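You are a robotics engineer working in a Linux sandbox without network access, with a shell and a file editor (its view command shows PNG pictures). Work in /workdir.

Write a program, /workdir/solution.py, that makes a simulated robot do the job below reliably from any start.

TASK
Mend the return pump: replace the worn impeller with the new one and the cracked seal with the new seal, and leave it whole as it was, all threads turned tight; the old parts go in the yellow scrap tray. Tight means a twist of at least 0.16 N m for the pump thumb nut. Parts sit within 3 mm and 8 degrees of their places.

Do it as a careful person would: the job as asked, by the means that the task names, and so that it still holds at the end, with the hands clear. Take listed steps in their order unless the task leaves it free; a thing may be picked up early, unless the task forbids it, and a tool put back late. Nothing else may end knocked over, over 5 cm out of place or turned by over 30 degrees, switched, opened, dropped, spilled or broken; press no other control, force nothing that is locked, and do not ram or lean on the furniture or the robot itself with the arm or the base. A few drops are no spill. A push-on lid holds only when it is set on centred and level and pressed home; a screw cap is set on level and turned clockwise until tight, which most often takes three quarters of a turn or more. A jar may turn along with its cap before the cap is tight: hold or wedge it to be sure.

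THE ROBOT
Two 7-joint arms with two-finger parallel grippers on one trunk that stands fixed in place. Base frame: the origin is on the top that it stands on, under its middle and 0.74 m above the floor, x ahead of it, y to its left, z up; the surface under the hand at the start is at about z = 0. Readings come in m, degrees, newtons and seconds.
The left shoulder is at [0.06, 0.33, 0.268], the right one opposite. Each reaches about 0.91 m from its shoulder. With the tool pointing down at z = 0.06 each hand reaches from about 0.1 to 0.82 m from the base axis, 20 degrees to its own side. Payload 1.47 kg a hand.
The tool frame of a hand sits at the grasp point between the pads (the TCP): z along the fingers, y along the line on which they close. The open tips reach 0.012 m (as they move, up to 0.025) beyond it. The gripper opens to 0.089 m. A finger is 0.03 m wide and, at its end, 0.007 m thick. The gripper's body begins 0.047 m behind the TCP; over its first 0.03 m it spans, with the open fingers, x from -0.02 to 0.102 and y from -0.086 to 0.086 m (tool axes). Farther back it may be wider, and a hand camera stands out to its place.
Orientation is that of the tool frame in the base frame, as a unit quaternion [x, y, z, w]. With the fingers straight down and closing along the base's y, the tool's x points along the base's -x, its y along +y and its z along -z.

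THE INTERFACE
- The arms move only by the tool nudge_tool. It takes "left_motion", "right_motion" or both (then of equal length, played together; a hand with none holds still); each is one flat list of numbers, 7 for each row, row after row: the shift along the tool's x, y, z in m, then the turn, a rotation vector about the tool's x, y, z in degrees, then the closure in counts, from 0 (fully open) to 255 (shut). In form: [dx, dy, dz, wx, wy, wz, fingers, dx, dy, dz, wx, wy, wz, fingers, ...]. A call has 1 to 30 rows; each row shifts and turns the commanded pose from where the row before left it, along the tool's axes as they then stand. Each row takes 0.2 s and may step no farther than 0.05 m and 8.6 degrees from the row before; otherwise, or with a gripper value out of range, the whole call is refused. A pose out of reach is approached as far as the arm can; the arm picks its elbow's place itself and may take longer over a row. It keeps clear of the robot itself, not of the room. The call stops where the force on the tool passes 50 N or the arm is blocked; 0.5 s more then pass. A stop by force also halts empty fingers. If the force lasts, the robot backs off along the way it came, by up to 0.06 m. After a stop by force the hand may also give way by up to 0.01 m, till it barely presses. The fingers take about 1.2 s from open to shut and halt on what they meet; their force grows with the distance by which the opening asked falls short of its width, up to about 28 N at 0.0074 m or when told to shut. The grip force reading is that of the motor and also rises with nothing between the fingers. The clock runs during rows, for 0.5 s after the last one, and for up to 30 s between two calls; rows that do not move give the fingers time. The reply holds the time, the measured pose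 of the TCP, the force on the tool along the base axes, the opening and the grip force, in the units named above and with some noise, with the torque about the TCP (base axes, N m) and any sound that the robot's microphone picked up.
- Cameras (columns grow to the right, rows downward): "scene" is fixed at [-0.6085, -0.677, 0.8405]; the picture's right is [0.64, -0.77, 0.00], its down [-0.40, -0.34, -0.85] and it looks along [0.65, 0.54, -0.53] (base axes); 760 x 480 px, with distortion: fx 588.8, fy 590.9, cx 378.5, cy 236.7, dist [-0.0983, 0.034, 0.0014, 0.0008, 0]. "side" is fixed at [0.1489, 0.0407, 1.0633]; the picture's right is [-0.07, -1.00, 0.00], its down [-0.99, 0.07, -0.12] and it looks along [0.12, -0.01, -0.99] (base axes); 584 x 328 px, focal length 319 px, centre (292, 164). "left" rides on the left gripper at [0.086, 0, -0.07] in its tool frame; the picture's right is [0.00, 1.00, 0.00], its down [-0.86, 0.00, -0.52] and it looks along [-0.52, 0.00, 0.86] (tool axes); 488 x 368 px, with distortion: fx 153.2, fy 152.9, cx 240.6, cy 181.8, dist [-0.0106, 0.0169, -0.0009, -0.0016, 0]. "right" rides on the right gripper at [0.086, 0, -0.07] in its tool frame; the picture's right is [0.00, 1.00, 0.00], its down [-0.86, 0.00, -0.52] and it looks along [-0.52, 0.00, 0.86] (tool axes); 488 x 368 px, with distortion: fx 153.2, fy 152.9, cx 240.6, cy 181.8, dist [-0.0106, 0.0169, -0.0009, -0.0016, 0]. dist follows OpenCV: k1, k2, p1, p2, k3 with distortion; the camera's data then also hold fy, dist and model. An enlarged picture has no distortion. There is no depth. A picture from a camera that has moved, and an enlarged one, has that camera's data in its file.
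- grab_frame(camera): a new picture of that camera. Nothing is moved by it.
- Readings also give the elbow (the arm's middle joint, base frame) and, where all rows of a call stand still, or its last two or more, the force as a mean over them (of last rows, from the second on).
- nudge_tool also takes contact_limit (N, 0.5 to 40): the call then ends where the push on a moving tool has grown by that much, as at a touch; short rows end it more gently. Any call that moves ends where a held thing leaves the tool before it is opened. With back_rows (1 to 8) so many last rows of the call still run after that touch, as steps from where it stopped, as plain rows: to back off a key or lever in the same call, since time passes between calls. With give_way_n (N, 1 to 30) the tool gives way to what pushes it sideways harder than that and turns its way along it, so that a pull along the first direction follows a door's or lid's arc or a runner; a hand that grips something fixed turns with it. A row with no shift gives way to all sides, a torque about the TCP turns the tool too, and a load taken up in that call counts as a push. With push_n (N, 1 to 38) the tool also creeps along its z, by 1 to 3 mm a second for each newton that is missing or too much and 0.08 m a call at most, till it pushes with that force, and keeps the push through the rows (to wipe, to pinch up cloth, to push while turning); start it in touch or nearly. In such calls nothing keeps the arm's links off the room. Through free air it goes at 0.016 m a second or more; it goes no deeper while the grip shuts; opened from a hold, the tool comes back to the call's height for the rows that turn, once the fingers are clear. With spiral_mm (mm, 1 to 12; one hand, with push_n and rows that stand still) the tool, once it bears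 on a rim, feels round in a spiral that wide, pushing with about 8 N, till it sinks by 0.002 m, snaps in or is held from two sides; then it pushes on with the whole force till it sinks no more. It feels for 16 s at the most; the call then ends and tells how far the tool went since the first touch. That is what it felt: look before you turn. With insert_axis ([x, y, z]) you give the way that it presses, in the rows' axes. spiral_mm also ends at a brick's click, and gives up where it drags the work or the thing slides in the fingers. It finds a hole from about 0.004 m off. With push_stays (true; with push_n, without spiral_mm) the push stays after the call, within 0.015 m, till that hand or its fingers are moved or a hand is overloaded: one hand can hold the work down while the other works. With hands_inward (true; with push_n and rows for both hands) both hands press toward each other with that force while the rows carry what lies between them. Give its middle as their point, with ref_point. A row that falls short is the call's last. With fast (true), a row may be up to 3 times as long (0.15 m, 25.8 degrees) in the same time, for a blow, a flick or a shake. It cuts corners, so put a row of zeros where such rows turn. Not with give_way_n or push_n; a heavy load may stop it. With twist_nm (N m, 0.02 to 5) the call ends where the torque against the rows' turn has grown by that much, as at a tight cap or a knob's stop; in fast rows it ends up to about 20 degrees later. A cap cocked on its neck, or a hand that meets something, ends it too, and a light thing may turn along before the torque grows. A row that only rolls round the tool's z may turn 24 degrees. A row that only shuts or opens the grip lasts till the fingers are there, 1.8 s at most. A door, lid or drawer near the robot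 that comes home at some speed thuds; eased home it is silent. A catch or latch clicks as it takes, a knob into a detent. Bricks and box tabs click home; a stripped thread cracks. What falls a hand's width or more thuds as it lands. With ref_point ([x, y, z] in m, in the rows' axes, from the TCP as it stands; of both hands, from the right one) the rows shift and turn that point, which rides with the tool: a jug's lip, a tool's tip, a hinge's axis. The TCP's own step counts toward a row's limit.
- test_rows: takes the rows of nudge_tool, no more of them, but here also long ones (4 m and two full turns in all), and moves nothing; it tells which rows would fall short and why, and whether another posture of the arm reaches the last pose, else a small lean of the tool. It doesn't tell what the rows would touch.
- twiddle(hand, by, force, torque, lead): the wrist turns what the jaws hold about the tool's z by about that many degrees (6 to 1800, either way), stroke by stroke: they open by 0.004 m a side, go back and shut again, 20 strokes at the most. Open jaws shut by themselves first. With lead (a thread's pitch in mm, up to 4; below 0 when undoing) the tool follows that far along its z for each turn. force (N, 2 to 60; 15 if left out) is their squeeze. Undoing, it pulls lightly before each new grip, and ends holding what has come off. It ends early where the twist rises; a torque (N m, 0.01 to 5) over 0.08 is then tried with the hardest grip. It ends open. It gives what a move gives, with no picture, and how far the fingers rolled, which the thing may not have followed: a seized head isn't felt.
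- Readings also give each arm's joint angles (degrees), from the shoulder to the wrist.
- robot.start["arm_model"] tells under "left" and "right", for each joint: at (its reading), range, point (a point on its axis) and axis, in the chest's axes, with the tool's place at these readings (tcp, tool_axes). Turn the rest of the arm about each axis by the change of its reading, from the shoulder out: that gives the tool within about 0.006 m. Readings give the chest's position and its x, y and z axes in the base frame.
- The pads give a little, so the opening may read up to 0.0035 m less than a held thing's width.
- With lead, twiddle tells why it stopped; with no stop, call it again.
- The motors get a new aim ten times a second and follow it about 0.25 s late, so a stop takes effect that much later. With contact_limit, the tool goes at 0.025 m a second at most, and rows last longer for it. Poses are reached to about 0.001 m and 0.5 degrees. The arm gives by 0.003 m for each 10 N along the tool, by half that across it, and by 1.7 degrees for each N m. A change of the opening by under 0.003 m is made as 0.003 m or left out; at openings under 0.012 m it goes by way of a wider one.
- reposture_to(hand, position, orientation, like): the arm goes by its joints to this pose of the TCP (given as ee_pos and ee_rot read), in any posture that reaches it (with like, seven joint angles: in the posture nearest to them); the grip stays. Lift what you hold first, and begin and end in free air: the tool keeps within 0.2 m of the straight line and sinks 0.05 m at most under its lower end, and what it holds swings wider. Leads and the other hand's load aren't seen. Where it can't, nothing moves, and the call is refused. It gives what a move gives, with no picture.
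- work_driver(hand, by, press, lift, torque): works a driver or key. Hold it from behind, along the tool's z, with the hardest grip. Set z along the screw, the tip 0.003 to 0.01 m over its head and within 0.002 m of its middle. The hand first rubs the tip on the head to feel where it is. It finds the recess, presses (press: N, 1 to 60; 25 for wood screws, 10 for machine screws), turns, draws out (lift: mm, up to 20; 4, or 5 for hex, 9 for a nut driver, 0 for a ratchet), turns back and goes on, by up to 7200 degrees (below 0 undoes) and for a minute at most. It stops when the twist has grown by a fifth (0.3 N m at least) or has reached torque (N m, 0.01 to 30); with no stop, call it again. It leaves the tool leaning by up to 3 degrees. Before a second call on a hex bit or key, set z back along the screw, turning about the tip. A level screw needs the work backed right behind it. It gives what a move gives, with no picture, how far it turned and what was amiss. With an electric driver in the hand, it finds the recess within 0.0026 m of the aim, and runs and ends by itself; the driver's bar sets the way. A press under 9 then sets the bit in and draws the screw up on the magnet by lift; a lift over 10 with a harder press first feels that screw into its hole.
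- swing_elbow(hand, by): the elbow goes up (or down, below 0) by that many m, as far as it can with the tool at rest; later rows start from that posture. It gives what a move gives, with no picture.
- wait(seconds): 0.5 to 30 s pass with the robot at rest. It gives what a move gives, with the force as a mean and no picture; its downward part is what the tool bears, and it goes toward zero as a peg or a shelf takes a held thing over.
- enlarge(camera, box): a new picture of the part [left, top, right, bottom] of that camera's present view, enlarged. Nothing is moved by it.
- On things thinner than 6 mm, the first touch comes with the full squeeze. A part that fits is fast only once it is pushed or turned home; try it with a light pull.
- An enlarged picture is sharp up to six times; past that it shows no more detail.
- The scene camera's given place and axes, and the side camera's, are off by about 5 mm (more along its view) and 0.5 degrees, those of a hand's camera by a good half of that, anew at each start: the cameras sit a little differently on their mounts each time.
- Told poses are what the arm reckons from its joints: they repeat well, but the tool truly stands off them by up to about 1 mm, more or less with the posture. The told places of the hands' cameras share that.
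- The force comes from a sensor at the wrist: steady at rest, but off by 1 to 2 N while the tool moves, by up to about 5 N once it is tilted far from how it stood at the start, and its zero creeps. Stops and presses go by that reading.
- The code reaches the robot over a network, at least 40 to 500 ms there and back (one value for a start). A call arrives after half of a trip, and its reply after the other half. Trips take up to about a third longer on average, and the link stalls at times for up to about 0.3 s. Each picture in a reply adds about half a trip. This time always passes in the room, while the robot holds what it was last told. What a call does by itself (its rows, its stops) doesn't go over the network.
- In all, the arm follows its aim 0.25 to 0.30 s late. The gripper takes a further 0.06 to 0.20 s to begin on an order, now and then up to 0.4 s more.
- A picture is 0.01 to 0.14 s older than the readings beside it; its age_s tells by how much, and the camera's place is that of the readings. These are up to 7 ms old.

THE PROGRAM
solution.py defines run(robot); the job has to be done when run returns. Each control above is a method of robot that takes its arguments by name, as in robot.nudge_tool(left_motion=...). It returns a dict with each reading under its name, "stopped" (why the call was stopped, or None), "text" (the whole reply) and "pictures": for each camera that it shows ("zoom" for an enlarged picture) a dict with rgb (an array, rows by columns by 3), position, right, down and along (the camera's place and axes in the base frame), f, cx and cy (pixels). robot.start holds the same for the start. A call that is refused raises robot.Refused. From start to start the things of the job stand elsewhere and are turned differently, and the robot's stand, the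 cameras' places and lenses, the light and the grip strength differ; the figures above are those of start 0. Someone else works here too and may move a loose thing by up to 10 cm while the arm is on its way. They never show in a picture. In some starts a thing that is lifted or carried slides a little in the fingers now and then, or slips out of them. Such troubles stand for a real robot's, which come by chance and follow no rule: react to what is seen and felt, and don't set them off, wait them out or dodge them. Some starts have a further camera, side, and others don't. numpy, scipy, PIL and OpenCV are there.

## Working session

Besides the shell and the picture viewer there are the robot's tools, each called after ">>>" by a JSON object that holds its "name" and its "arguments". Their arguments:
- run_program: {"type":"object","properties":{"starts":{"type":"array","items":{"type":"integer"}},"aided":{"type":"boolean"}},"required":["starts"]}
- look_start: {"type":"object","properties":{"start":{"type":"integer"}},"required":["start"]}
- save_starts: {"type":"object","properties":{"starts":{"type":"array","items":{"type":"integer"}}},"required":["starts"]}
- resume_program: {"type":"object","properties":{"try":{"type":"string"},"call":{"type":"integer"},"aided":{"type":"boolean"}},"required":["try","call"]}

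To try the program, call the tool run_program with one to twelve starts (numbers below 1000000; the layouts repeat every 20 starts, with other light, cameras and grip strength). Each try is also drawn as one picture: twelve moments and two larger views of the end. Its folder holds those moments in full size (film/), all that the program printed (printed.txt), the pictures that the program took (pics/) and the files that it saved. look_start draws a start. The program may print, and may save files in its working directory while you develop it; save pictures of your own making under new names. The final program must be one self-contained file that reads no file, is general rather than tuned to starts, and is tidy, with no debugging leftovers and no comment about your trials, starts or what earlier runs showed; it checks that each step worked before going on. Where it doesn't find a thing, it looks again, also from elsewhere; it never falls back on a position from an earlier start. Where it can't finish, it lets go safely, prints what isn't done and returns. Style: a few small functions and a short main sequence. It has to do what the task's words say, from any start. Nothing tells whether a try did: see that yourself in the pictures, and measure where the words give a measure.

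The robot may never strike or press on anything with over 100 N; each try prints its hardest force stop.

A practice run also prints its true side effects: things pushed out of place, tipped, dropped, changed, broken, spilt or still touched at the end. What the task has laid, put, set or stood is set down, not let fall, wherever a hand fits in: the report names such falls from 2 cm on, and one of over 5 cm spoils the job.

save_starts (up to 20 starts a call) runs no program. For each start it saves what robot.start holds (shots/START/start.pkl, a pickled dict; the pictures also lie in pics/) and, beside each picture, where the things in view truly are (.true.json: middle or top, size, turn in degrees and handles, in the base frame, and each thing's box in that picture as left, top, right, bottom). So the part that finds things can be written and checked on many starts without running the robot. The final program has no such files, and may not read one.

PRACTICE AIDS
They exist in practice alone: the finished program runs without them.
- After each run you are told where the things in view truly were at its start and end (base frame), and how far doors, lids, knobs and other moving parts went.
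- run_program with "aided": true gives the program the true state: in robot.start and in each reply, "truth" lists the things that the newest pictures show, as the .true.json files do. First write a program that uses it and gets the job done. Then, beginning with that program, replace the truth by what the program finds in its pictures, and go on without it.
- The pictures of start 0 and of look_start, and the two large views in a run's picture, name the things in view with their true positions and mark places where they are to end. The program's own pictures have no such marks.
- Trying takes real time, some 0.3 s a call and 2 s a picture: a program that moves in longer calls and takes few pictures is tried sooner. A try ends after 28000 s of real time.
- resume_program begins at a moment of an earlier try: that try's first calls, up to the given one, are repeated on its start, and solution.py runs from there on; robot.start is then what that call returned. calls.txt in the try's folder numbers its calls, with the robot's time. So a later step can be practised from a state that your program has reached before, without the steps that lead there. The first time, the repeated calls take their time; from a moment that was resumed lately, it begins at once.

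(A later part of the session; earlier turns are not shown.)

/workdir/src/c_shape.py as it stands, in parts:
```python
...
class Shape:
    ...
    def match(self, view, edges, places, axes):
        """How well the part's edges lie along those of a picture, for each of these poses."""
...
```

>>> {"name": "run_program", "arguments": {"starts": [140,141,143,144,145,147,148,149,153,154,155,158], "aided": true}}

```text
start 140: the program ran to its end; ended at 1359 s after 820 calls; force stops 0; side effects: none; picture: runs/043_start140/film.png
truly, at the start (base frame, m): new seal middle [0.273, -0.354, 0.02], turned -78.0 degrees; new impeller middle [0.27, -0.054, 0.026], turned -58.0 degrees; pump cover middle [0.197, -0.03, 0.108], turned -90.0 degrees; pump thumb nut middle [0.21, 0.018, 0.118], turned -90.0 degrees; pump thumb nut middle [0.21, -0.078, 0.118], turned -90.0 degrees; svc scrap top [0.188, 0.192, 0.004], turned -54.0 degrees; pump leaflet middle [0.561, 0.042, 0.133], turned -99.0 degrees; spares board middle [0.264, -0.315, 0.016], turned -78.0 degrees; yellow scrap tray middle [0.188, 0.192, 0.015], turned -54.0 degrees
truly, at the end (base frame, m): new seal middle [0.21, -0.031, 0.081], turned -154.0 degrees; new impeller middle [0.21, -0.03, 0.07], turned -100.0 degrees; pump cover middle [0.198, -0.03, 0.108], turned -90.0 degrees; pump thumb nut middle [0.21, 0.018, 0.118], turned -108.0 degrees; pump thumb nut middle [0.21, -0.078, 0.118], turned -66.0 degrees; worn impeller middle [0.164, 0.226, 0.03], turned -134.0 degrees; cracked seal middle [0.209, 0.162, 0.007], turned -125.0 degrees; svc scrap top [0.188, 0.192, 0.004], turned -54.0 degrees
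Trouble: the new seal is not in the fingers
Trouble: dropped
Trouble: the cover is not in the fingers
Trouble: the thumb nut is not to be seen where it was
Trouble: dropped
Trouble: the thumb nut is not in the fingers
The pump is mended.

start 141: the program ran to its end; ended at 1820 s after 925 calls; force stops 0; side effects: none; picture: runs/043_start141/film.png
truly, at the start (base frame, m): new seal middle [0.309, -0.259, 0.02], turned -97.0 degrees; new impeller middle [0.35, 0.09, 0.026], turned 89.0 degrees; pump cover middle [0.197, 0.07, 0.108], turned -90.0 degrees; pump thumb nut middle [0.21, 0.118, 0.118], turned -90.0 degrees; pump thumb nut middle [0.21, 0.022, 0.118], turned -90.0 degrees; svc scrap top [0.276, 0.318, 0.004], turned -128.0 degrees; pump leaflet middle [0.573, -0.006, 0.133], turned -95.0 degrees; spares board middle [0.313, -0.219, 0.016], turned -97.0 degrees; yellow scrap tray middle [0.276, 0.318, 0.015], turned -128.0 degrees
truly, at the end (base frame, m): new seal middle [0.21, 0.07, 0.081], turned -175.0 degrees; new impeller middle [0.21, 0.07, 0.07], turned -104.0 degrees; pump cover middle [0.197, 0.07, 0.108], turned -90.0 degrees; pump thumb nut middle [0.21, 0.118, 0.118], turned -75.0 degrees; pump thumb nut middle [0.21, 0.022, 0.118], turned -65.0 degrees; worn impeller middle [0.3, 0.352, 0.03], turned -104.0 degrees; cracked seal middle [0.252, 0.289, 0.007], turned -164.0 degrees; svc scrap top [0.277, 0.318, 0.004], turned -128.0 degrees
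Trouble: the right arm did not get through: stopped in row 6 (right hand): the held thing left the tool; the commanded pose is now the measured one
Trouble: the new impeller is not in the fingers
Trouble: dropped
Trouble: the new impeller is not in the fingers
Trouble: the right arm did not get through: stopped in row 19 (right hand): the held thing left the tool; the commanded pose is now the measured one
Trouble: the new impeller is not in the fingers
Trouble: the right arm did not get through: stopped in row 4 (right hand): the held thing left the tool; the commanded pose is now the measured one
Trouble: the new impeller is not in the fingers
Trouble: the new impeller is not to be seen where it was
The pump is mended.

start 143: the program ran to its end; ended at 1103 s after 680 calls; force stops 0; side effects: none; picture: runs/043_start143/film.png
truly, at the start (base frame, m): new seal middle [0.331, -0.176, 0.02], turned -94.0 degrees; new impeller middle [0.195, -0.223, 0.026], turned 57.0 degrees; pump cover middle [0.197, 0.07, 0.108], turned -90.0 degrees; pump thumb nut middle [0.21, 0.118, 0.118], turned -90.0 degrees; pump thumb nut middle [0.21, 0.022, 0.118], turned -90.0 degrees; svc scrap top [0.393, 0.332, 0.004], turned -100.0 degrees; yellow scrap tray middle [0.393, 0.332, 0.015], turned -100.0 degrees; pump leaflet middle [0.584, -0.003, 0.133], turned -102.0 degrees; spares board middle [0.333, -0.136, 0.016], turned -94.0 degrees
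truly, at the end (base frame, m): new seal middle [0.21, 0.07, 0.081], turned -45.0 degrees; new impeller middle [0.211, 0.07, 0.07], turned -31.0 degrees; pump cover middle [0.197, 0.071, 0.108], turned -90.0 degrees; pump thumb nut middle [0.21, 0.118, 0.118], turned -73.0 degrees; pump thumb nut middle [0.21, 0.022, 0.118], turned -71.0 degrees; worn impeller middle [0.406, 0.369, 0.03], turned 30.0 degrees; cracked seal middle [0.388, 0.295, 0.007], turned 61.0 degrees; svc scrap top [0.393, 0.331, 0.004], turned -99.0 degrees
Trouble: dropped
Trouble: the new impeller is not in the fingers
The pump is mended.

start 144: the program ran to its end; ended at 1194 s after 614 calls; force stops 0; side effects: none; picture: runs/043_start144/film.png
truly, at the start (base frame, m): new seal middle [0.189, -0.268, 0.02], turned -117.0 degrees; new impeller middle [0.236, 0.048, 0.026], turned 102.0 degrees; pump cover middle [0.147, 0.07, 0.108], turned -90.0 degrees; pump thumb nut middle [0.16, 0.118, 0.118], turned -90.0 degrees; pump thumb nut middle [0.16, 0.022, 0.118], turned -90.0 degrees; svc scrap top [0.221, 0.317, 0.004], turned -69.0 degrees; pump leaflet middle [0.476, 0.083, 0.133], turned -87.0 degrees; yellow scrap tray middle [0.221, 0.317, 0.015], turned -69.0 degrees
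truly, at the end (base frame, m): new seal middle [0.16, 0.07, 0.08], turned -176.0 degrees; new impeller middle [0.161, 0.07, 0.07], turned 177.0 degrees; pump cover middle [0.147, 0.07, 0.108], turned -90.0 degrees; pump thumb nut middle [0.16, 0.118, 0.118], turned -72.0 degrees; pump thumb nut middle [0.16, 0.022, 0.118], turned -72.0 degrees; worn impeller middle [0.208, 0.357, 0.03], turned -166.0 degrees; cracked seal middle [0.235, 0.283, 0.007], turned -149.0 degrees; svc scrap top [0.221, 0.317, 0.004], turned -69.0 degrees
The pump is mended.

start 145: the program ran to its end; ended at 2495 s after 1492 calls; force stops 0; side effects: none; picture: runs/043_start145/film.png
truly, at the start (base frame, m): new seal middle [0.211, -0.133, 0.02], turned -64.0 degrees; new impeller middle [0.199, -0.278, 0.026], turned 124.0 degrees; pump cover middle [0.147, 0.12, 0.108], turned -90.0 degrees; pump thumb nut middle [0.16, 0.168, 0.118], turned -90.0 degrees; pump thumb nut middle [0.16, 0.072, 0.118], turned -90.0 degrees; svc scrap top [0.276, 0.325, 0.004], turned -101.0 degrees; pump leaflet middle [0.499, -0.001, 0.133], turned -100.0 degrees; yellow scrap tray middle [0.276, 0.325, 0.015], turned -101.0 degrees; spares board middle [0.193, -0.097, 0.016], turned -64.0 degrees
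truly, at the end (base frame, m): new seal middle [0.161, 0.12, 0.081], turned -75.0 degrees; new impeller middle [0.16, 0.12, 0.07], turned 34.0 degrees; pump cover middle [0.147, 0.12, 0.108], turned -90.0 degrees; pump thumb nut middle [0.16, 0.168, 0.118], turned -87.0 degrees; pump thumb nut middle [0.16, 0.072, 0.118], turned 44.0 degrees; worn impeller middle [0.283, 0.349, 0.02], turned -94.0 degrees; cracked seal middle [0.276, 0.29, 0.007], turned 146.0 degrees; svc scrap top [0.276, 0.326, 0.004], turned -101.0 degrees
Trouble: dropped
Trouble: the cover is not in the fingers
Trouble: dropped
Trouble: the cracked seal is not in the fingers
Trouble: dropped
Trouble: the thumb nut is not in the fingers
Trouble: the thumb nut is nowhere to be seen
Trouble: the thumb nut is nowhere to be seen
Trouble: the thumb nut is nowhere to be seen
Trouble: the thumb nut is nowhere to be seen
Trouble: the thumb nut is nowhere to be seen
Trouble: the thumb nut is nowhere to be seen
The pump is mended.

start 147: the program ran to its end; ended at 1923 s after 944 calls; force stops 0; side effects: none; picture: runs/043_start147/film.png
truly, at the start (base frame, m): new seal middle [0.284, -0.277, 0.02], turned -110.0 degrees; new impeller middle [0.319, 0.054, 0.026], turned -122.0 degrees; pump cover middle [0.197, 0.07, 0.108], turned -90.0 degrees; pump thumb nut middle [0.21, 0.118, 0.118], turned -90.0 degrees; pump thumb nut middle [0.21, 0.022, 0.118], turned -90.0 degrees; cracked seal middle [0.21, 0.07, 0.081], turned -90.0 degrees; svc scrap top [0.375, 0.244, 0.004], turned -97.0 degrees; yellow scrap tray middle [0.375, 0.244, 0.015], turned -97.0 degrees; pump leaflet middle [0.589, -0.014, 0.133], turned -82.0 degrees; spares board middle [0.298,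 -0.24, 0.016], turned -110.0 degrees
truly, at the end (base frame, m): new seal middle [0.211, 0.069, 0.08], turned 179.0 degrees; new impeller middle [0.21, 0.069, 0.07], turned -135.0 degrees; pump cover middle [0.197, 0.07, 0.108], turned -90.0 degrees; pump thumb nut middle [0.21, 0.118, 0.118], turned 87.0 degrees; pump thumb nut middle [0.21, 0.022, 0.118], turned -74.0 degrees; worn impeller middle [0.386, 0.282, 0.03], turned -121.0 degrees; svc scrap top [0.376, 0.244, 0.004], turned -97.0 degrees
Trouble: dropped
Trouble: the cover is not in the fingers
Trouble: the new impeller is not to be seen where it was
Trouble: dropped
Trouble: the new impeller is not in the fingers
Trouble: the left arm did not get through: stopped in row 3 (left hand): the held thing left the tool; the commanded pose is now the measured one
Trouble: the cover is not in the fingers
The pump is mended.

start 148: the program ran to its end; ended at 1440 s after 789 calls; force stops 0; side effects: none; picture: runs/043_start148/film.png
truly, at the start (base frame, m): new seal middle [0.265, -0.296, 0.02], turned -70.0 degrees; new impeller middle [0.275, -0.44, 0.026], turned 136.0 degrees; pump cover middle [0.147, -0.08, 0.108], turned -90.0 degrees; pump thumb nut middle [0.16, -0.032, 0.118], turned -90.0 degrees; pump thumb nut middle [0.16, -0.128, 0.118], turned -90.0 degrees; svc scrap top [0.217, 0.097, 0.004], turned -102.0 degrees; pump leaflet middle [0.452, -0.002, 0.133], turned -85.0 degrees; yellow scrap tray middle [0.217, 0.097, 0.015], turned -102.0 degrees; spares board middle [0.251, -0.258, 0.016], turned -70.0 degrees
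truly, at the end (base frame, m): new seal middle [0.16, -0.079, 0.081], turned -115.0 degrees; new impeller middle [0.16, -0.08, 0.07], turned -75.0 degrees; pump cover middle [0.147, -0.08, 0.108], turned -90.0 degrees; pump thumb nut middle [0.16, -0.032, 0.118], turned -70.0 degrees; pump thumb nut middle [0.16, -0.128, 0.118], turned -59.0 degrees; cracked seal middle [0.209, 0.061, 0.007], turned -15.0 degrees; svc scrap top [0.217, 0.096, 0.004], turned -102.0 degrees
Trouble: dropped
Trouble: the new seal is not in the fingers
Trouble: dropped
Trouble: the new impeller is not in the fingers
The pump is mended.

start 149: the program ran to its end; ended at 1436 s after 824 calls; force stops 0; side effects: none; picture: runs/043_start149/film.png
truly, at the start (base frame, m): new seal middle [0.27, -0.22, 0.02], turned -90.0 degrees; new impeller middle [0.164, -0.138, 0.026], turned 73.0 degrees; pump cover middle [0.147, 0.07, 0.108], turned -90.0 degrees; pump thumb nut middle [0.16, 0.118, 0.118], turned -90.0 degrees; pump thumb nut middle [0.16, 0.022, 0.118], turned -90.0 degrees; svc scrap top [0.259, 0.341, 0.004], turned -130.0 degrees; pump leaflet middle [0.467, -0.06, 0.133], turned -82.0 degrees; yellow scrap tray middle [0.259, 0.341, 0.015], turned -130.0 degrees; spares board middle [0.27, -0.18, 0.016], turned -90.0 degrees
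truly, at the end (base frame, m): new seal middle [0.16, 0.07, 0.081], turned -135.0 degrees; new impeller middle [0.16, 0.07, 0.07], turned 45.0 degrees; pump cover middle [0.147, 0.07, 0.108], turned -90.0 degrees; pump thumb nut middle [0.16, 0.118, 0.118], turned 76.0 degrees; pump thumb nut middle [0.16, 0.022, 0.118], turned -65.0 degrees; worn impeller middle [0.283, 0.356, 0.02], turned -117.0 degrees; svc scrap top [0.259, 0.341, 0.004], turned -130.0 degrees
Trouble: the new impeller is not in the fingers
Trouble: dropped
Trouble: the new impeller is not in the fingers
Trouble: dropped
Trouble: the cover is not in the fingers
The pump is mended.

start 153: the program ran to its end; ended at 3866 s after 1684 calls; force stops 0; side effects: svc cover on the floor; picture: runs/043_start153/film.png
truly, at the start (base frame, m): new seal middle [0.359, -0.089, 0.02], turned -151.0 degrees; new impeller middle [0.456, -0.12, 0.015], turned -131.0 degrees; pump cover middle [0.57, 0.103, 0.108], turned -180.0 degrees; pump thumb nut middle [0.618, 0.09, 0.118], turned -180.0 degrees; pump thumb nut middle [0.522, 0.09, 0.118], turned -180.0 degrees; svc scrap top [0.808, 0.067, 0.004], turned 149.0 degrees; spares board middle [0.394, -0.07, 0.016], turned -151.0 degrees; pump leaflet middle [0.651, -0.27, 0.133], turned -178.0 degrees
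truly, at the end (base frame, m): new seal middle [0.359, -0.089, 0.02], turned -151.0 degrees; new impeller middle [0.456, -0.12, 0.015], turned -131.0 degrees; pump cover middle [1.495, 0.64, -0.715], turned -13.0 degrees; pump thumb nut middle [0.49, 0.207, 0.009], turned 148.0 degrees; pump thumb nut middle [0.418, 0.064, 0.009], turned 81.0 degrees; worn impeller middle [0.57, 0.09, 0.07], turned -180.0 degrees; cracked seal middle [0.57, 0.09, 0.081], turned -180.0 degrees; svc scrap top [0.808, 0.067, 0.004], turned 149.0 degrees
Trouble: the left arm did not get through: stopped in row 7 (left hand): the held thing left the tool; the commanded pose is now the measured one
Trouble: the cover is not in the fingers
Trouble: the cover is nowhere to be seen
Trouble: the cover is nowhere to be seen
Trouble: the cover is nowhere to be seen
Trouble: the cover is nowhere to be seen
Trouble: the cover is nowhere to be seen
Trouble: the cover is nowhere to be seen
Trouble: the cover is nowhere to be seen
Trouble: the cover is nowhere to be seen
Trouble: the cover is nowhere to be seen
Trouble: the cover is nowhere to be seen
Trouble: the cover is nowhere to be seen
Not done: take the cover off, scrap the worn impeller, scrap the cracked seal, fit the new seal, fit the new impeller, fit the cover, screw the first nut on, screw the second nut on, tighten the first nut, tighten the second nut, tighten the first nut, tighten the second nut

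start 154: the program ran to its end; ended at 2027 s after 1099 calls; force stops 0; side effects: svc seal old was dropped, not set down; cracked seal was let fall 16 cm into its place; picture: runs/043_start154/film.png
truly, at the start (base frame, m): new seal middle [0.237, -0.267, 0.02], turned -97.0 degrees; new impeller middle [0.126, -0.094, 0.026], turned -143.0 degrees; pump cover middle [0.147, 0.07, 0.108], turned -90.0 degrees; pump thumb nut middle [0.16, 0.118, 0.118], turned -90.0 degrees; pump thumb nut middle [0.16, 0.022, 0.118], turned -90.0 degrees; cracked seal middle [0.16, 0.07, 0.081], turned -90.0 degrees; svc scrap top [0.192, 0.308, 0.004], turned -98.0 degrees; pump leaflet middle [0.448, 0.063, 0.133], turned -92.0 degrees; spares board middle [0.242, -0.227, 0.016], turned -97.0 degrees; yellow scrap tray middle [0.192, 0.308, 0.015], turned -98.0 degrees
truly, at the end (base frame, m): new seal middle [0.237, -0.267, 0.02], turned -97.0 degrees; new impeller middle [0.126, -0.094, 0.026], turned -143.0 degrees; pump cover middle [0.427, -0.354, 0.025], turned 124.0 degrees; pump thumb nut middle [0.321, 0.036, 0.009], turned -138.0 degrees; pump thumb nut middle [0.258, -0.048, 0.009], turned -161.0 degrees; worn impeller middle [0.193, 0.35, 0.03], turned -148.0 degrees; cracked seal middle [0.099, 0.197, 0.003], turned -5.0 degrees; svc scrap top [0.191, 0.309, 0.004], turned -98.0 degrees
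Trouble: dropped
Trouble: the cover is not in the fingers
Trouble: something is in the way of the fingers at the cover
Trouble: the right arm did not get through: it fell short
Trouble: something is in the way over the cover
Trouble: something is in the way over the cover
Trouble: the right arm did not get through: it fell short
Trouble: dropped
Trouble: the cracked seal is not in the fingers
Trouble: neither arm has a way to move the cracked seal
Trouble: neither arm has a way to move the cracked seal
Trouble: neither arm has a way to move the cracked seal
Trouble: neither arm has a way to move the cracked seal
Trouble: neither arm has a way to move the cracked seal
Trouble: neither arm has a way to move the cracked seal
Trouble: neither arm has a way to move the cracked seal
Trouble: neither arm has a way to move the cracked seal
Trouble: neither arm has a way to move the cracked seal
Trouble: neither arm has a way to move the cracked seal
Trouble: neither arm has a way to move the cracked seal
Not done: scrap the cracked seal, fit the new seal, fit the new impeller, fit the cover, screw the first nut on, screw the second nut on, tighten the first nut, tighten the second nut, tighten the first nut, tighten the second nut

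start 155: the program ran to its end; ended at 1305 s after 701 calls; force stops 0; side effects: none; picture: runs/043_start155/film.png
truly, at the start (base frame, m): new seal middle [0.331, -0.084, 0.02], turned -88.0 degrees; new impeller middle [0.115, -0.194, 0.026], turned -176.0 degrees; pump cover middle [0.197, 0.17, 0.108], turned -90.0 degrees; pump thumb nut middle [0.21, 0.218, 0.118], turned -90.0 degrees; pump thumb nut middle [0.21, 0.122, 0.118], turned -90.0 degrees; cracked seal middle [0.21, 0.17, 0.081], turned -90.0 degrees; svc scrap top [0.345, 0.375, 0.004], turned -104.0 degrees; yellow scrap tray middle [0.345, 0.375, 0.015], turned -104.0 degrees; pump leaflet middle [0.543, 0.238, 0.133], turned -93.0 degrees; spares board middle [0.33, -0.044, 0.016], turned -88.0 degrees
truly, at the end (base frame, m): new seal middle [0.209, 0.17, 0.081], turned -60.0 degrees; new impeller middle [0.21, 0.169, 0.07], turned 93.0 degrees; pump cover middle [0.197, 0.17, 0.108], turned -90.0 degrees; pump thumb nut middle [0.21, 0.218, 0.118], turned -17.0 degrees; pump thumb nut middle [0.21, 0.122, 0.118], turned -24.0 degrees; worn impeller middle [0.362, 0.413, 0.03], turned 14.0 degrees; cracked seal middle [0.339, 0.34, 0.007], turned -179.0 degrees; svc scrap top [0.345, 0.375, 0.004], turned -104.0 degrees
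Trouble: dropped
Trouble: the cover is not in the fingers
The pump is mended.

start 158: the program ran to its end; ended at 1238 s after 680 calls; force stops 0; side effects: none; picture: runs/043_start158/film.png
truly, at the start (base frame, m): new seal middle [0.262, -0.224, 0.02], turned -100.0 degrees; new impeller middle [0.057, -0.09, 0.026], turned -117.0 degrees; pump cover middle [0.147, 0.07, 0.108], turned -90.0 degrees; pump thumb nut middle [0.16, 0.118, 0.118], turned -90.0 degrees; pump thumb nut middle [0.16, 0.022, 0.118], turned -90.0 degrees; cracked seal middle [0.16, 0.07, 0.081], turned -90.0 degrees; svc scrap top [0.215, 0.316, 0.004], turned -122.0 degrees; pump leaflet middle [0.469, 0.185, 0.133], turned -84.0 degrees; spares board middle [0.269, -0.185, 0.016], turned -100.0 degrees; yellow scrap tray middle [0.215, 0.316, 0.015], turned -122.0 degrees
truly, at the end (base frame, m): new seal middle [0.161, 0.071, 0.081], turned -142.0 degrees; new impeller middle [0.16, 0.07, 0.07], turned -116.0 degrees; pump cover middle [0.147, 0.071, 0.108], turned -90.0 degrees; pump thumb nut middle [0.16, 0.118, 0.118], turned -75.0 degrees; pump thumb nut middle [0.16, 0.022, 0.118], turned -72.0 degrees; worn impeller middle [0.234, 0.353, 0.03], turned -87.0 degrees; cracked seal middle [0.195, 0.288, 0.007], turned -150.0 degrees; svc scrap top [0.215, 0.316, 0.004], turned -122.0 degrees
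Trouble: dropped
Trouble: the cover is not in the fingers
The pump is mended.
```

```bash
cd /workdir; n=$(grep -n "plan cover" runs/043_start153/log.txt | head -1 | cut -d: -f1); sed -n "$n,$((n+26))p" runs/043_start153/log.txt | grep -v " test " | cut -c1-260
```

```text
# plan cover left 5.11 tests 2 [([0.571, 0.091, 0.142], 65, 0, 0, 4.17), ([0.623, 0.252, 0.059], 7, 0, 0, 0.0)]
202 nud l t 315.1 [0.5708, 0.0909, 0.3399] F [0.0, 0.3, -0.2] gap 0.044 0.1 q [26, 18, -1, 75, 0, 86, 0]  
203 nud l t 317.5 [0.5705, 0.0911, 0.2] F [-0.2, -0.2, -0.3] gap 0.044 0.1 q [19, 19, 7, 97, -2, 64, -63]  
204 nud l t 318.7 [0.5706, 0.0908, 0.1883] F [0.0, 0.2, -0.3] gap 0.044 0.0 q [19, 20, 7, 98, -2, 62, -63] {'contact_limit': 6} 
205 nud l t 320.4 [0.5706, 0.0909, 0.1627] F [0.0, 0.2, -0.4] gap 0.044 0.0 q [19, 22, 7, 100, -3, 59, -63] {'contact_limit': 4} 
206 nud l t 321.2 [0.5704, 0.0909, 0.1621] F [0.3, 0.1, -0.2] gap 0.044 0.0 q [19, 22, 7, 100, -3, 59, -63]  
207 nud l t 323.3 [0.5713, 0.0905, 0.1437] F [0.0, 0.3, 0.3] gap 0.044 0.1 q [19, 23, 7, 101, -3, 56, -63] {'contact_limit': 4} 
208 nud l t 324.8 [0.5712, 0.0905, 0.1438] F [0.1, 0.4, 0.4] gap 0.03 27.5 q [19, 23, 7, 101, -3, 56, -63]  
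   T pump cover [0.571, 0.103, 0.108] -180.0 0
209 nud l t 326.2 [0.5704, 0.0906, 0.1555] F [0.0, 0.1, -0.9] gap 0.03 27.7 q [19, 22, 7, 101, -3, 58, -63]  
   T pump cover [0.57, 0.103, 0.12] -180.0 0
210 nud l t 327.5 [0.5706, 0.09, 0.1908] F [0.3, 0.2, -0.9] gap 0.03 27.8 q [19, 20, 7, 98, -3, 63, -63]  
   T pump cover [0.57, 0.103, 0.155] -180.0 0
211 nud l t 328.4 [0.5703, 0.0902, 0.1997] F [0.0, 0.3, -1.0] gap 0.03 26.8 q [19, 19, 7, 97, -3, 64, -64]  
   T pump cover [0.57, 0.103, 0.164] -180.0 0
212 nud l t 330.3 [0.6021, 0.1874, 0.2004] F [0.3, 0.2, 0.0] gap 0.0 20.4 q [16, 18, -1, 98, 1, 64, -31]  ['stopped in row 7 (left hand): the held thing left the tool; the commanded pose is now the measured one']
   T pump cover [0.532, 0.5, -0.086] 90.0 175
# TROUBLE the left arm did not get through: stopped in row 7 (left hand): the held thing left the tool; the commanded pose is now the measured one
213 nud l t 332.0 [0.6021, 0.1874, 0.2003] F [0.3, 0.2, -0.1] gap 0.044 0.1 q [16, 19, -1, 98, 1, 64, -31]  ['heard: thud']
   T pump cover [1.494, 0.639, -0.714] -14.0 2
214 nud l t 332.8 [0.6021, 0.1874, 0.2003] F [0.2, 0.3, 0.0] gap 0.044 0.0 q [16, 19, -1, 98, 1, 64, -31]  
   T pump cover [1.495, 0.64, -0.715] -13.0 0
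# STEP take the cover off after call 214
215 nud l t 334.5 [0.6017, 0.1877, 0.2998] F [0.0, 0.2, -0.5] gap 0.044 0.0 q [16, 16, -1, 84, 0, 79, -31]  
216 rep l t 336.0 [0.6026, 0.1874, 0.3397] F [-0.1, 0.5, -0.2] gap 0.044 0.1 q [18, 18, -4, 76, 1, 86, -1]  
217 nud l t 337.6 [0.6027, 0.1872, 0.3396] F [-0.2, 0.6, -0.2] gap 0.0887 0.0 q [18, 18, -4, 76, 1, 86, -1]  
```

```bash
cd /workdir && ./lg 043_start141 "STEP fit the new imp" 60 | cut -c1-230
```

```text
441: plan new impeller right 1.64 tests 2 [([.346 .088 .064] 11 0 0 .0) ([.21 .07 .108] -20 0 0 .95)]
446: sight new impeller .03 [2.1 2.1 . ]
450: sight new impeller .03 [.2 .3 . ]
464: TROUBLE the right arm stopped in row 6 (right hand): the held thing left the tool
480: fit new impeller guess [.21 .07 .086] 3 score .01 [.244 .071 .11 ] 64 TRUE [.32 .083 .016] 109.0 76
507: fit new impeller guess [.314 .08 .008] 3 score .37 [.319 .083 .015] 74 TRUE [.32 .083 .016] 109.0 76
512: plan new impeller right 3.55 tests 2 [([.339 .095 .039] 39 21 74 .38) ([.381 .153 .054] -26 59 0 .0)]
531: FORCED DROP new impeller [.35 .116 .2 ]
536: TROUBLE dropped
553: fit new impeller guess [.359 .126 .026] 3 score -.00 [.349 .12 .044] 82 TRUE [.46 .116 .016] 131.0 76
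580: fit new impeller guess [.45 .116 .008] 3 score .42 [.459 .116 .015] 73 TRUE [.46 .116 .016] 131.0 76
585: plan new impeller right 2.47 tests 2 [([.428 .115 .036] 66 45 73 .04) ([.416 .072 .061] -48 28 0 .0)]
603: TROUBLE the right arm stopped in row 19 (right hand): the held thing left the tool
620: fit new impeller guess [.41 .079 .026] 3 score .36 [.405 .06 .016] 73 TRUE [.405 .06 .016] -131.0 76
633: fit new impeller guess [.405 .06 .016] 3 score .39 [.405 .06 .015] 72 TRUE [.405 .06 .016] -131.0 76
639: plan new impeller right 3.66 tests 2 [([.401 .033 .039] -46 30 72 1.28) ([.411 .074 .058] -60 42 0 .11)]
662: set down .0036
681: fit new impeller guess [.418 .064 .026] 3 score .56 [.418 .065 .027] 2 TRUE [.417 .065 .026] -65.0 0
687: plan new impeller right 2.03 tests 2 [([.417 .065 .065] -51 0 0 .0) ([.209 .07 .108] -20 0 0 .95)]
692: sight new impeller .03 [-1.9 .2 . ]
696: sight new impeller .03 [ .1 .4 -. ]
709: TROUBLE the right arm stopped in row 4 (right hand): the held thing left the tool
727: fit new impeller guess [.414 .066 .026] 3 score .56 [.416 .065 .027] 0 TRUE [.416 .065 .026] -71.0 0
733: plan new impeller right 2.01 tests 2 [([.416 .065 .065] -46 0 0 .0) ([.209 .07 .108] -20 0 0 .95)]
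738: sight new impeller .03 [-1.8 .1 . ]
743: sight new impeller .03 None
746: sight new impeller .13 None
747: TROUBLE the new impeller is not to be seen where it was
765: fit new impeller guess [.414 .065 .027] 3 score .00 [.436 .095 .05 ] 41 TRUE [.446 .149 .016] -38.0 76
792: fit new impeller guess [.442 .14 .008] 3 score .42 [.446 .149 .016] 73 TRUE [.446 .149 .016] -38.0 76
797: plan new impeller right 4.35 tests 2 [([.429 .128 .041] -30 52 73 1.59) ([.411 .08 .057] -54 26 0 .0)]
821: set down .003
840: fit new impeller guess [.418 .064 .026] 3 score .57 [.418 .065 .026] 0 TRUE [.418 .064 .026] -65.0 0
846: plan new impeller right 2.2 tests 2 [([.418 .065 .065] -82 0 0 .0) ([.209 .07 .108] -20 0 0 .95)]
851: sight new impeller .03 [-2.1 -. . ]
855: sight new impeller .03 [-.1 .1 . ]
877: home new impeller .0183
882: home after spiral .0002
889: sight new impeller .008 [-.6 -.1 . ]
895: plan cover right 1.35 tests 2 [([.345 -.018 .059] -42 0 0 .0) ([.209 .07 .142] 70 0 0 .4)]
899: sight cover .03 [ .4 -. .1]
902: sight cover .03 [-.1 . -.1]
923: held cover [-.6 -.1 .1] twist -.4
928: home cover -.0004
937: plan thumb nut right 2.37 tests 2 [([.313 .176 .031] 18 0 0 .05) ([.209 .118 .14] -18 0 0 1.72)]
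941: sight thumb nut .03 [-.4 .1 . ]
944: sight thumb nut .03 [-.1 .1 . ]
971: home thumb nut -.0007
1037: sight thumb nut .008 [-.1 -. . ]
1043: plan thumb nut right 2.87 tests 2 [([.17 .216 .031] 19 0 0 .16) ([.208 .022 .14] -23 0 0 1.72)]
1047: sight thumb nut .03 [.1 .1 . ]
1050: sight thumb nut .03 [-.2 .3 . ]
1075: home thumb nut -.002
1138: sight thumb nut .008 [-. .2 . ]
1144: plan thumb nut right 3.44 tests 2 [([.209 .118 .14] -18 0 0 1.72) ([.209 .118 .14] -18 0 0 1.72)]
1162: plan thumb nut right 3.44 tests 2 [([.208 .022 .14] -23 0 0 1.72) ([.208 .022 .14] -23 0 0 1.72)]
1184: plan thumb nut left 4.86 tests 2 [([.209 .118 .14] 35 0 0 1.99) ([.209 .118 .14] 35 0 0 1.99)]
1201: plan thumb nut left 3.48 tests 2 [([.21 .022 .14] 26 0 0 1.72) ([.21 .022 .14] 26 0 0 1.72)]
1217: wall 1770
```

View /workdir/runs/043_start153/film.png

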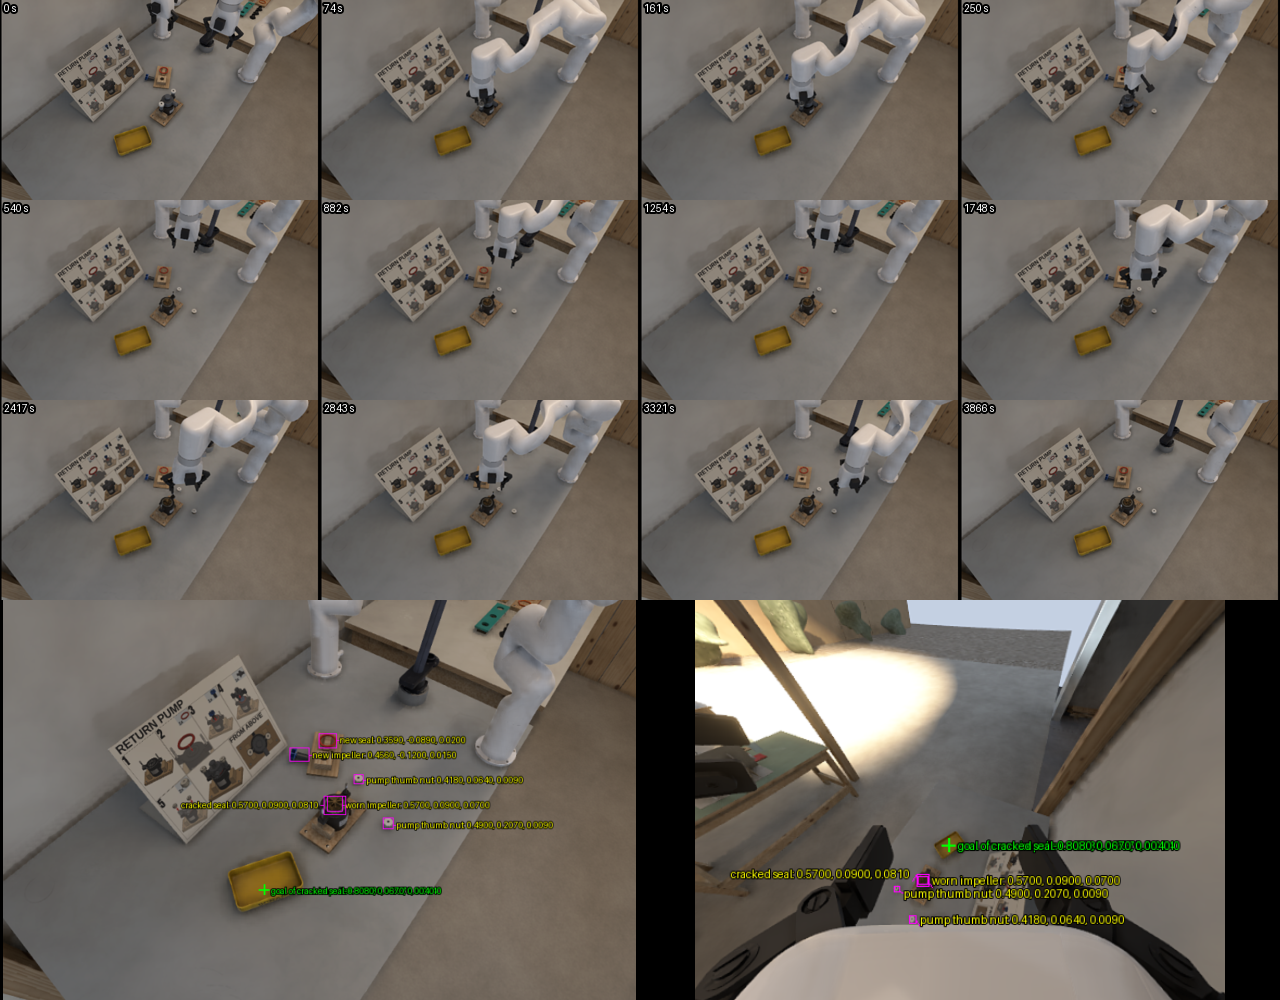

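```bash
cd /workdir && ./lg 043_start154 "FORCED DROP cover" 42 | cut -c1-230; n=$(grep -n "neither arm" runs/043_start154/log.txt | head -1 | cut -d: -f1); sed -n "$((n-8)),$((n))p" runs/043_start154/log.txt | cut -c1-260; ls runs/043_start154 | grep -v state
```

```text
281: FORCED DROP cover [.224 .13 .23 ]
287: TROUBLE dropped
304: fit cover guess [.224 .13 .025] 3 score .22 [.262 .13 .038] 115 TRUE [.278 .124 .019] 151.0 136
317: fit cover guess [.262 .13 .038] 3 score .50 [.277 .124 .018] 137 TRUE [.278 .124 .019] 151.0 136
322: plan cover right 23.65 tests 2 [([.238 .153 .071] -29 25 137 1.04) ([.246 .142 .108] 41 60 66 .03)]
345: set down .0009
363: fit cover guess [.282 .168 .054] 3 score .52 [.281 .163 .018] 136 TRUE [.281 .163 .019] -158.0 136
369: plan cover right 21.28 tests 3 [([.277 .171 .052] -69 32 136 .5) ([.278 .136 .061] -2 63 52 .19)]
379: TROUBLE something is in the way of the fingers at the cover
384: TROUBLE the right arm it fell short
398: fit cover guess [.281 .163 .021] 3 score .61 [.298 .174 .021] 143 TRUE [.298 .174 .021] -141.0 141
411: fit cover guess [.298 .174 .021] 3 score .58 [.298 .174 .019] 142 TRUE [.298 .174 .021] -141.0 141
415: plan cover right 27.74 tests 2 [([.289 .168 .057] -26 0 143 .9) ([.271 .138 .06] -27 63 84 .27)]
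439: set down .0024
457: fit cover guess [.282 .168 .045] 3 score .33 [.309 .206 .024] 138 TRUE [.309 .208 .019] -148.0 137
470: fit cover guess [.309 .206 .024] 3 score .52 [.308 .209 .018] 137 TRUE [.309 .208 .019] -148.0 137
474: plan cover right 21.1 tests 2 [([.261 .189 .068] 97 48 137 .0) ([.275 .115 .096] 140 45 51 .09)]
501: set down .0146
519: fit cover guess [.282 .168 .053] 3 score .52 [.275 .169 .018] 137 TRUE [.275 .169 .019] -158.0 136
526: plan cover right 23.8 tests 4 [([.229 .157 .071] -74 36 137 2.72) ([.274 .112 .092] -46 60 51 .21)]
531: TROUBLE something is in the way over the cover
548: fit cover guess [.275 .169 .021] 3 score .51 [.275 .169 .018] 136 TRUE [.275 .169 .019] -158.0 136
557: plan cover right 25.02 tests 6 [([.226 .159 .069] 112 48 136 2.35) ([.275 .115 .096] 140 45 51 .1)]
562: TROUBLE something is in the way over the cover
566: TROUBLE the right arm it fell short
580: fit cover guess [.275 .169 .021] 3 score .51 [.275 .169 .018] 136 TRUE [.275 .169 .019] -158.0 136
586: plan cover right 22.75 tests 3 [([.225 .164 .071] -70 18 136 .87) ([.263 .126 .1] -42 60 62 .09)]
611: set down .0002
629: fit cover guess [.282 .168 .046] 3 score .53 [.27 .168 .018] 136 TRUE [.27 .168 .019] -176.0 136
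634: plan cover right 22.63 tests 2 [([.221 .178 .071] -51 18 136 .91) ([.238 .152 .099] 42 60 62 .15)]
657: set down .0036
675: fit cover guess [.282 .168 .045] 3 score .58 [.274 .181 .018] 136 TRUE [.275 .18 .019] 136.0 136
681: plan cover right 22.35 tests 3 [([.249 .224 .071] -9 18 136 .56) ([.238 .152 .099] 42 60 62 .15)]
705: set down .0034
723: fit cover guess [.282 .168 .045] 3 score .58 [.272 .174 .018] 136 TRUE [.273 .173 .019] 143.0 136
729: plan cover right 23.37 tests 3 [([.242 .214 .071] -14 18 136 1.33) ([.239 .152 .099] 42 60 62 .14)]
751: set down .0033
772: fit cover guess [.282 .168 .046] 3 score .56 [.277 .184 .018] 136 TRUE [.277 .183 .019] 133.0 136
778: plan cover left 23.32 tests 2 [([.253 .224 .075] 131 61 136 .0) ([.368 -.316 .06] 117 45 32 .96)]
799: set down .0008
818: fit cover guess [ .426 -.352 .041] 3 score .57 [ .427 -.352 .023] 1 TRUE [.427 -.354 .025] 124.0 0
826: in tray worn impeller .0
770 nud l t 1636.5 [0.1504, 0.0441, 0.3003] F [0.5, 0.4, -0.2] gap 0.0889 0.1 q [98, -38, -19, 136, -12, 80, -107]  
771 rep l t 1639.5 [0.496, 0.1274, 0.8501] F [-0.6, 1.5, -0.4] gap 0.0889 0.0 q [29, -2, -4, 46, -1, 66, 0]  
772 rep r t 1641.8 [0.1594, 0.0703, 0.3394] F [-0.7, -0.8, -1.4] gap 0.0889 0.1 q [75, -13, 1, 112, 0, 81, 0]  
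773 test right right hand would fall short: row 3, 4, 5, 6, 7 (row 3: the arm would meet the other arm; short by 0.046 m and 24.0 degrees; another posture of the arm reaches t
774 test right right hand would fall short: row 4, 5, 6, 7 (row 4: the arm would meet the other arm; short by 0.019 m and 13.0 degrees; another posture of the arm reaches the 
775 test right right hand would fall short: row 3, 4, 5, 6 (row 3: the arm would meet the other arm; short by 0.044 m and 12.0 degrees; another posture of the arm reaches the 
776 test right right hand would fall short: row 4, 5, 6, 7 (row 4: the arm would meet the other arm; short by 0.015 m and 7.0 degrees; another posture of the arm reaches the l
777 test right right hand would fall short: row 2, 3, 4, 5 (row 2: the arm would meet the other arm; short by 0.042 m and 5.0 degrees; another posture of the arm reaches the l
# TROUBLE neither arm has a way to move the cracked seal
calls.txt
film
film.png
log.txt
pics
printed.txt
solution.py
```

```bash
cd /workdir && ./lg 043_start145 "FORCED DROP thumb" 70 | cut -c1-200 | awk 'NR<16 || NR>52'
```

```text
860: FORCED DROP thumb nut [.201 .018 .2 ]
866: TROUBLE dropped
882: fit thumb nut guess [.184 .04 .008] 3 score .18 [.198 .048 .01 ] 92 TRUE [.16 .168 .118] -67.0 0 [.014 -.094 .011] -56.0 51
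920: fit thumb nut guess [ .046 -.088 .035] 3 score .10 [ .025 -.092 .025] 16 TRUE [.16 .168 .118] -67.0 0 [.014 -.094 .011] -56.0 51
934: fit thumb nut guess [.159 .073 .118] 3 score .17 [.142 .073 .134] 13 TRUE [.16 .168 .118] -67.0 0 [.014 -.094 .011] -56.0 51
970: fit thumb nut guess [-.05 -.392 .02 ] 2 score .04 [-.074 -.415 .032] 83 TRUE [.16 .168 .118] -67.0 0 [.014 -.094 .011] -56.0 51
992: TROUBLE the thumb nut is nowhere to be seen
1007: fit thumb nut guess [.184 .04 .008] 3 score .18 [.199 .047 .01 ] 47 TRUE [.16 .168 .118] -67.0 0 [.014 -.094 .011] -56.0 51
1045: fit thumb nut guess [ .046 -.088 .035] 3 score .10 [ .033 -.09 .047] 13 TRUE [.16 .168 .118] -67.0 0 [.014 -.094 .011] -56.0 51
1059: fit thumb nut guess [.159 .073 .118] 3 score .16 [.146 .072 .13 ] 20 TRUE [.16 .168 .118] -67.0 0 [.014 -.094 .011] -56.0 51
1076: fit thumb nut guess [-.058 -.396 .008] 2 score .00 [-.054 -.416 .024] 140 TRUE [.16 .168 .118] -67.0 0 [.014 -.094 .011] -56.0 51
1095: fit thumb nut guess [.002 .5 .008] 2 score .00 [.016 .486 .013] 130 TRUE [.16 .168 .118] -67.0 0 [.014 -.094 .011] -56.0 51
1107: fit thumb nut guess [.014 .48 .035] 3 score .01 [.006 .457 .022] 130 TRUE [.16 .168 .118] -67.0 0 [.014 -.094 .011] -56.0 51
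1108: TROUBLE the thumb nut is nowhere to be seen
1124: fit thumb nut guess [.184 .04 .008] 3 score .18 [.198 .048 .01 ] 93 TRUE [.16 .168 .118] -67.0 0 [.014 -.094 .011] -56.0 51
```

```bash
cd /workdir && cat > /tmp/putstat.py <<'E'
import glob,re,collections
C=collections.defaultdict(list)
for d in sorted(glob.glob('/workdir/runs/03[678]_*')+glob.glob('/workdir/runs/04[3-9]_*')):
    last=None
    for l in open(d+'/log.txt'):
        m=re.match(r'# plan (.*?) (?:left|right) .*\], -?\d+, (\d+), (\d+), [\d.]+\), \(.*\], -?\d+, (\d+), (\d+), [\d.]+\)\]',l)
        if m: last=[m[1],int(m[3]),int(m[5]),False] if int(m[3])>0 and m[1] not in('worn impeller','cracked seal') else None
        if l.startswith('# set down') and last: last[3]=True
        m=re.match(r'# fit (.*?) guess.*score (\S+) \[.*\] (\d+)',l)
        if m and last and last[3] and m[1]==last[0] and float(m[2])>0.28:
            C[last[0]].append((last[2],int(m[3]))); last=None
for k in C: print(k,' '.join('%d>%d'%x for x in sorted(C[k])))
E
python3 /tmp/putstat.py
```

```text
new impeller 0>0 0>1 0>1 0>1 0>2 0>2 0>2 0>2 0>3 0>5 0>6 0>8 4>2 10>73 10>76 11>73 11>79 12>73 13>73 14>2 21>70 90>73 91>180
cover 0>0 21>1 32>0 32>0 32>1 34>0 35>0 35>1 36>0 36>1 36>1 36>1 48>6 51>0 51>3 51>137 59>136 60>121 62>136 62>136 62>136 62>136 64>120 64>120 66>136 84>138 86>115 93>136
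thumb nut 0>2 0>2 0>3 0>3 0>4 0>7 11>3 42>45 108>50
new seal 15>180 17>179 18>0
```

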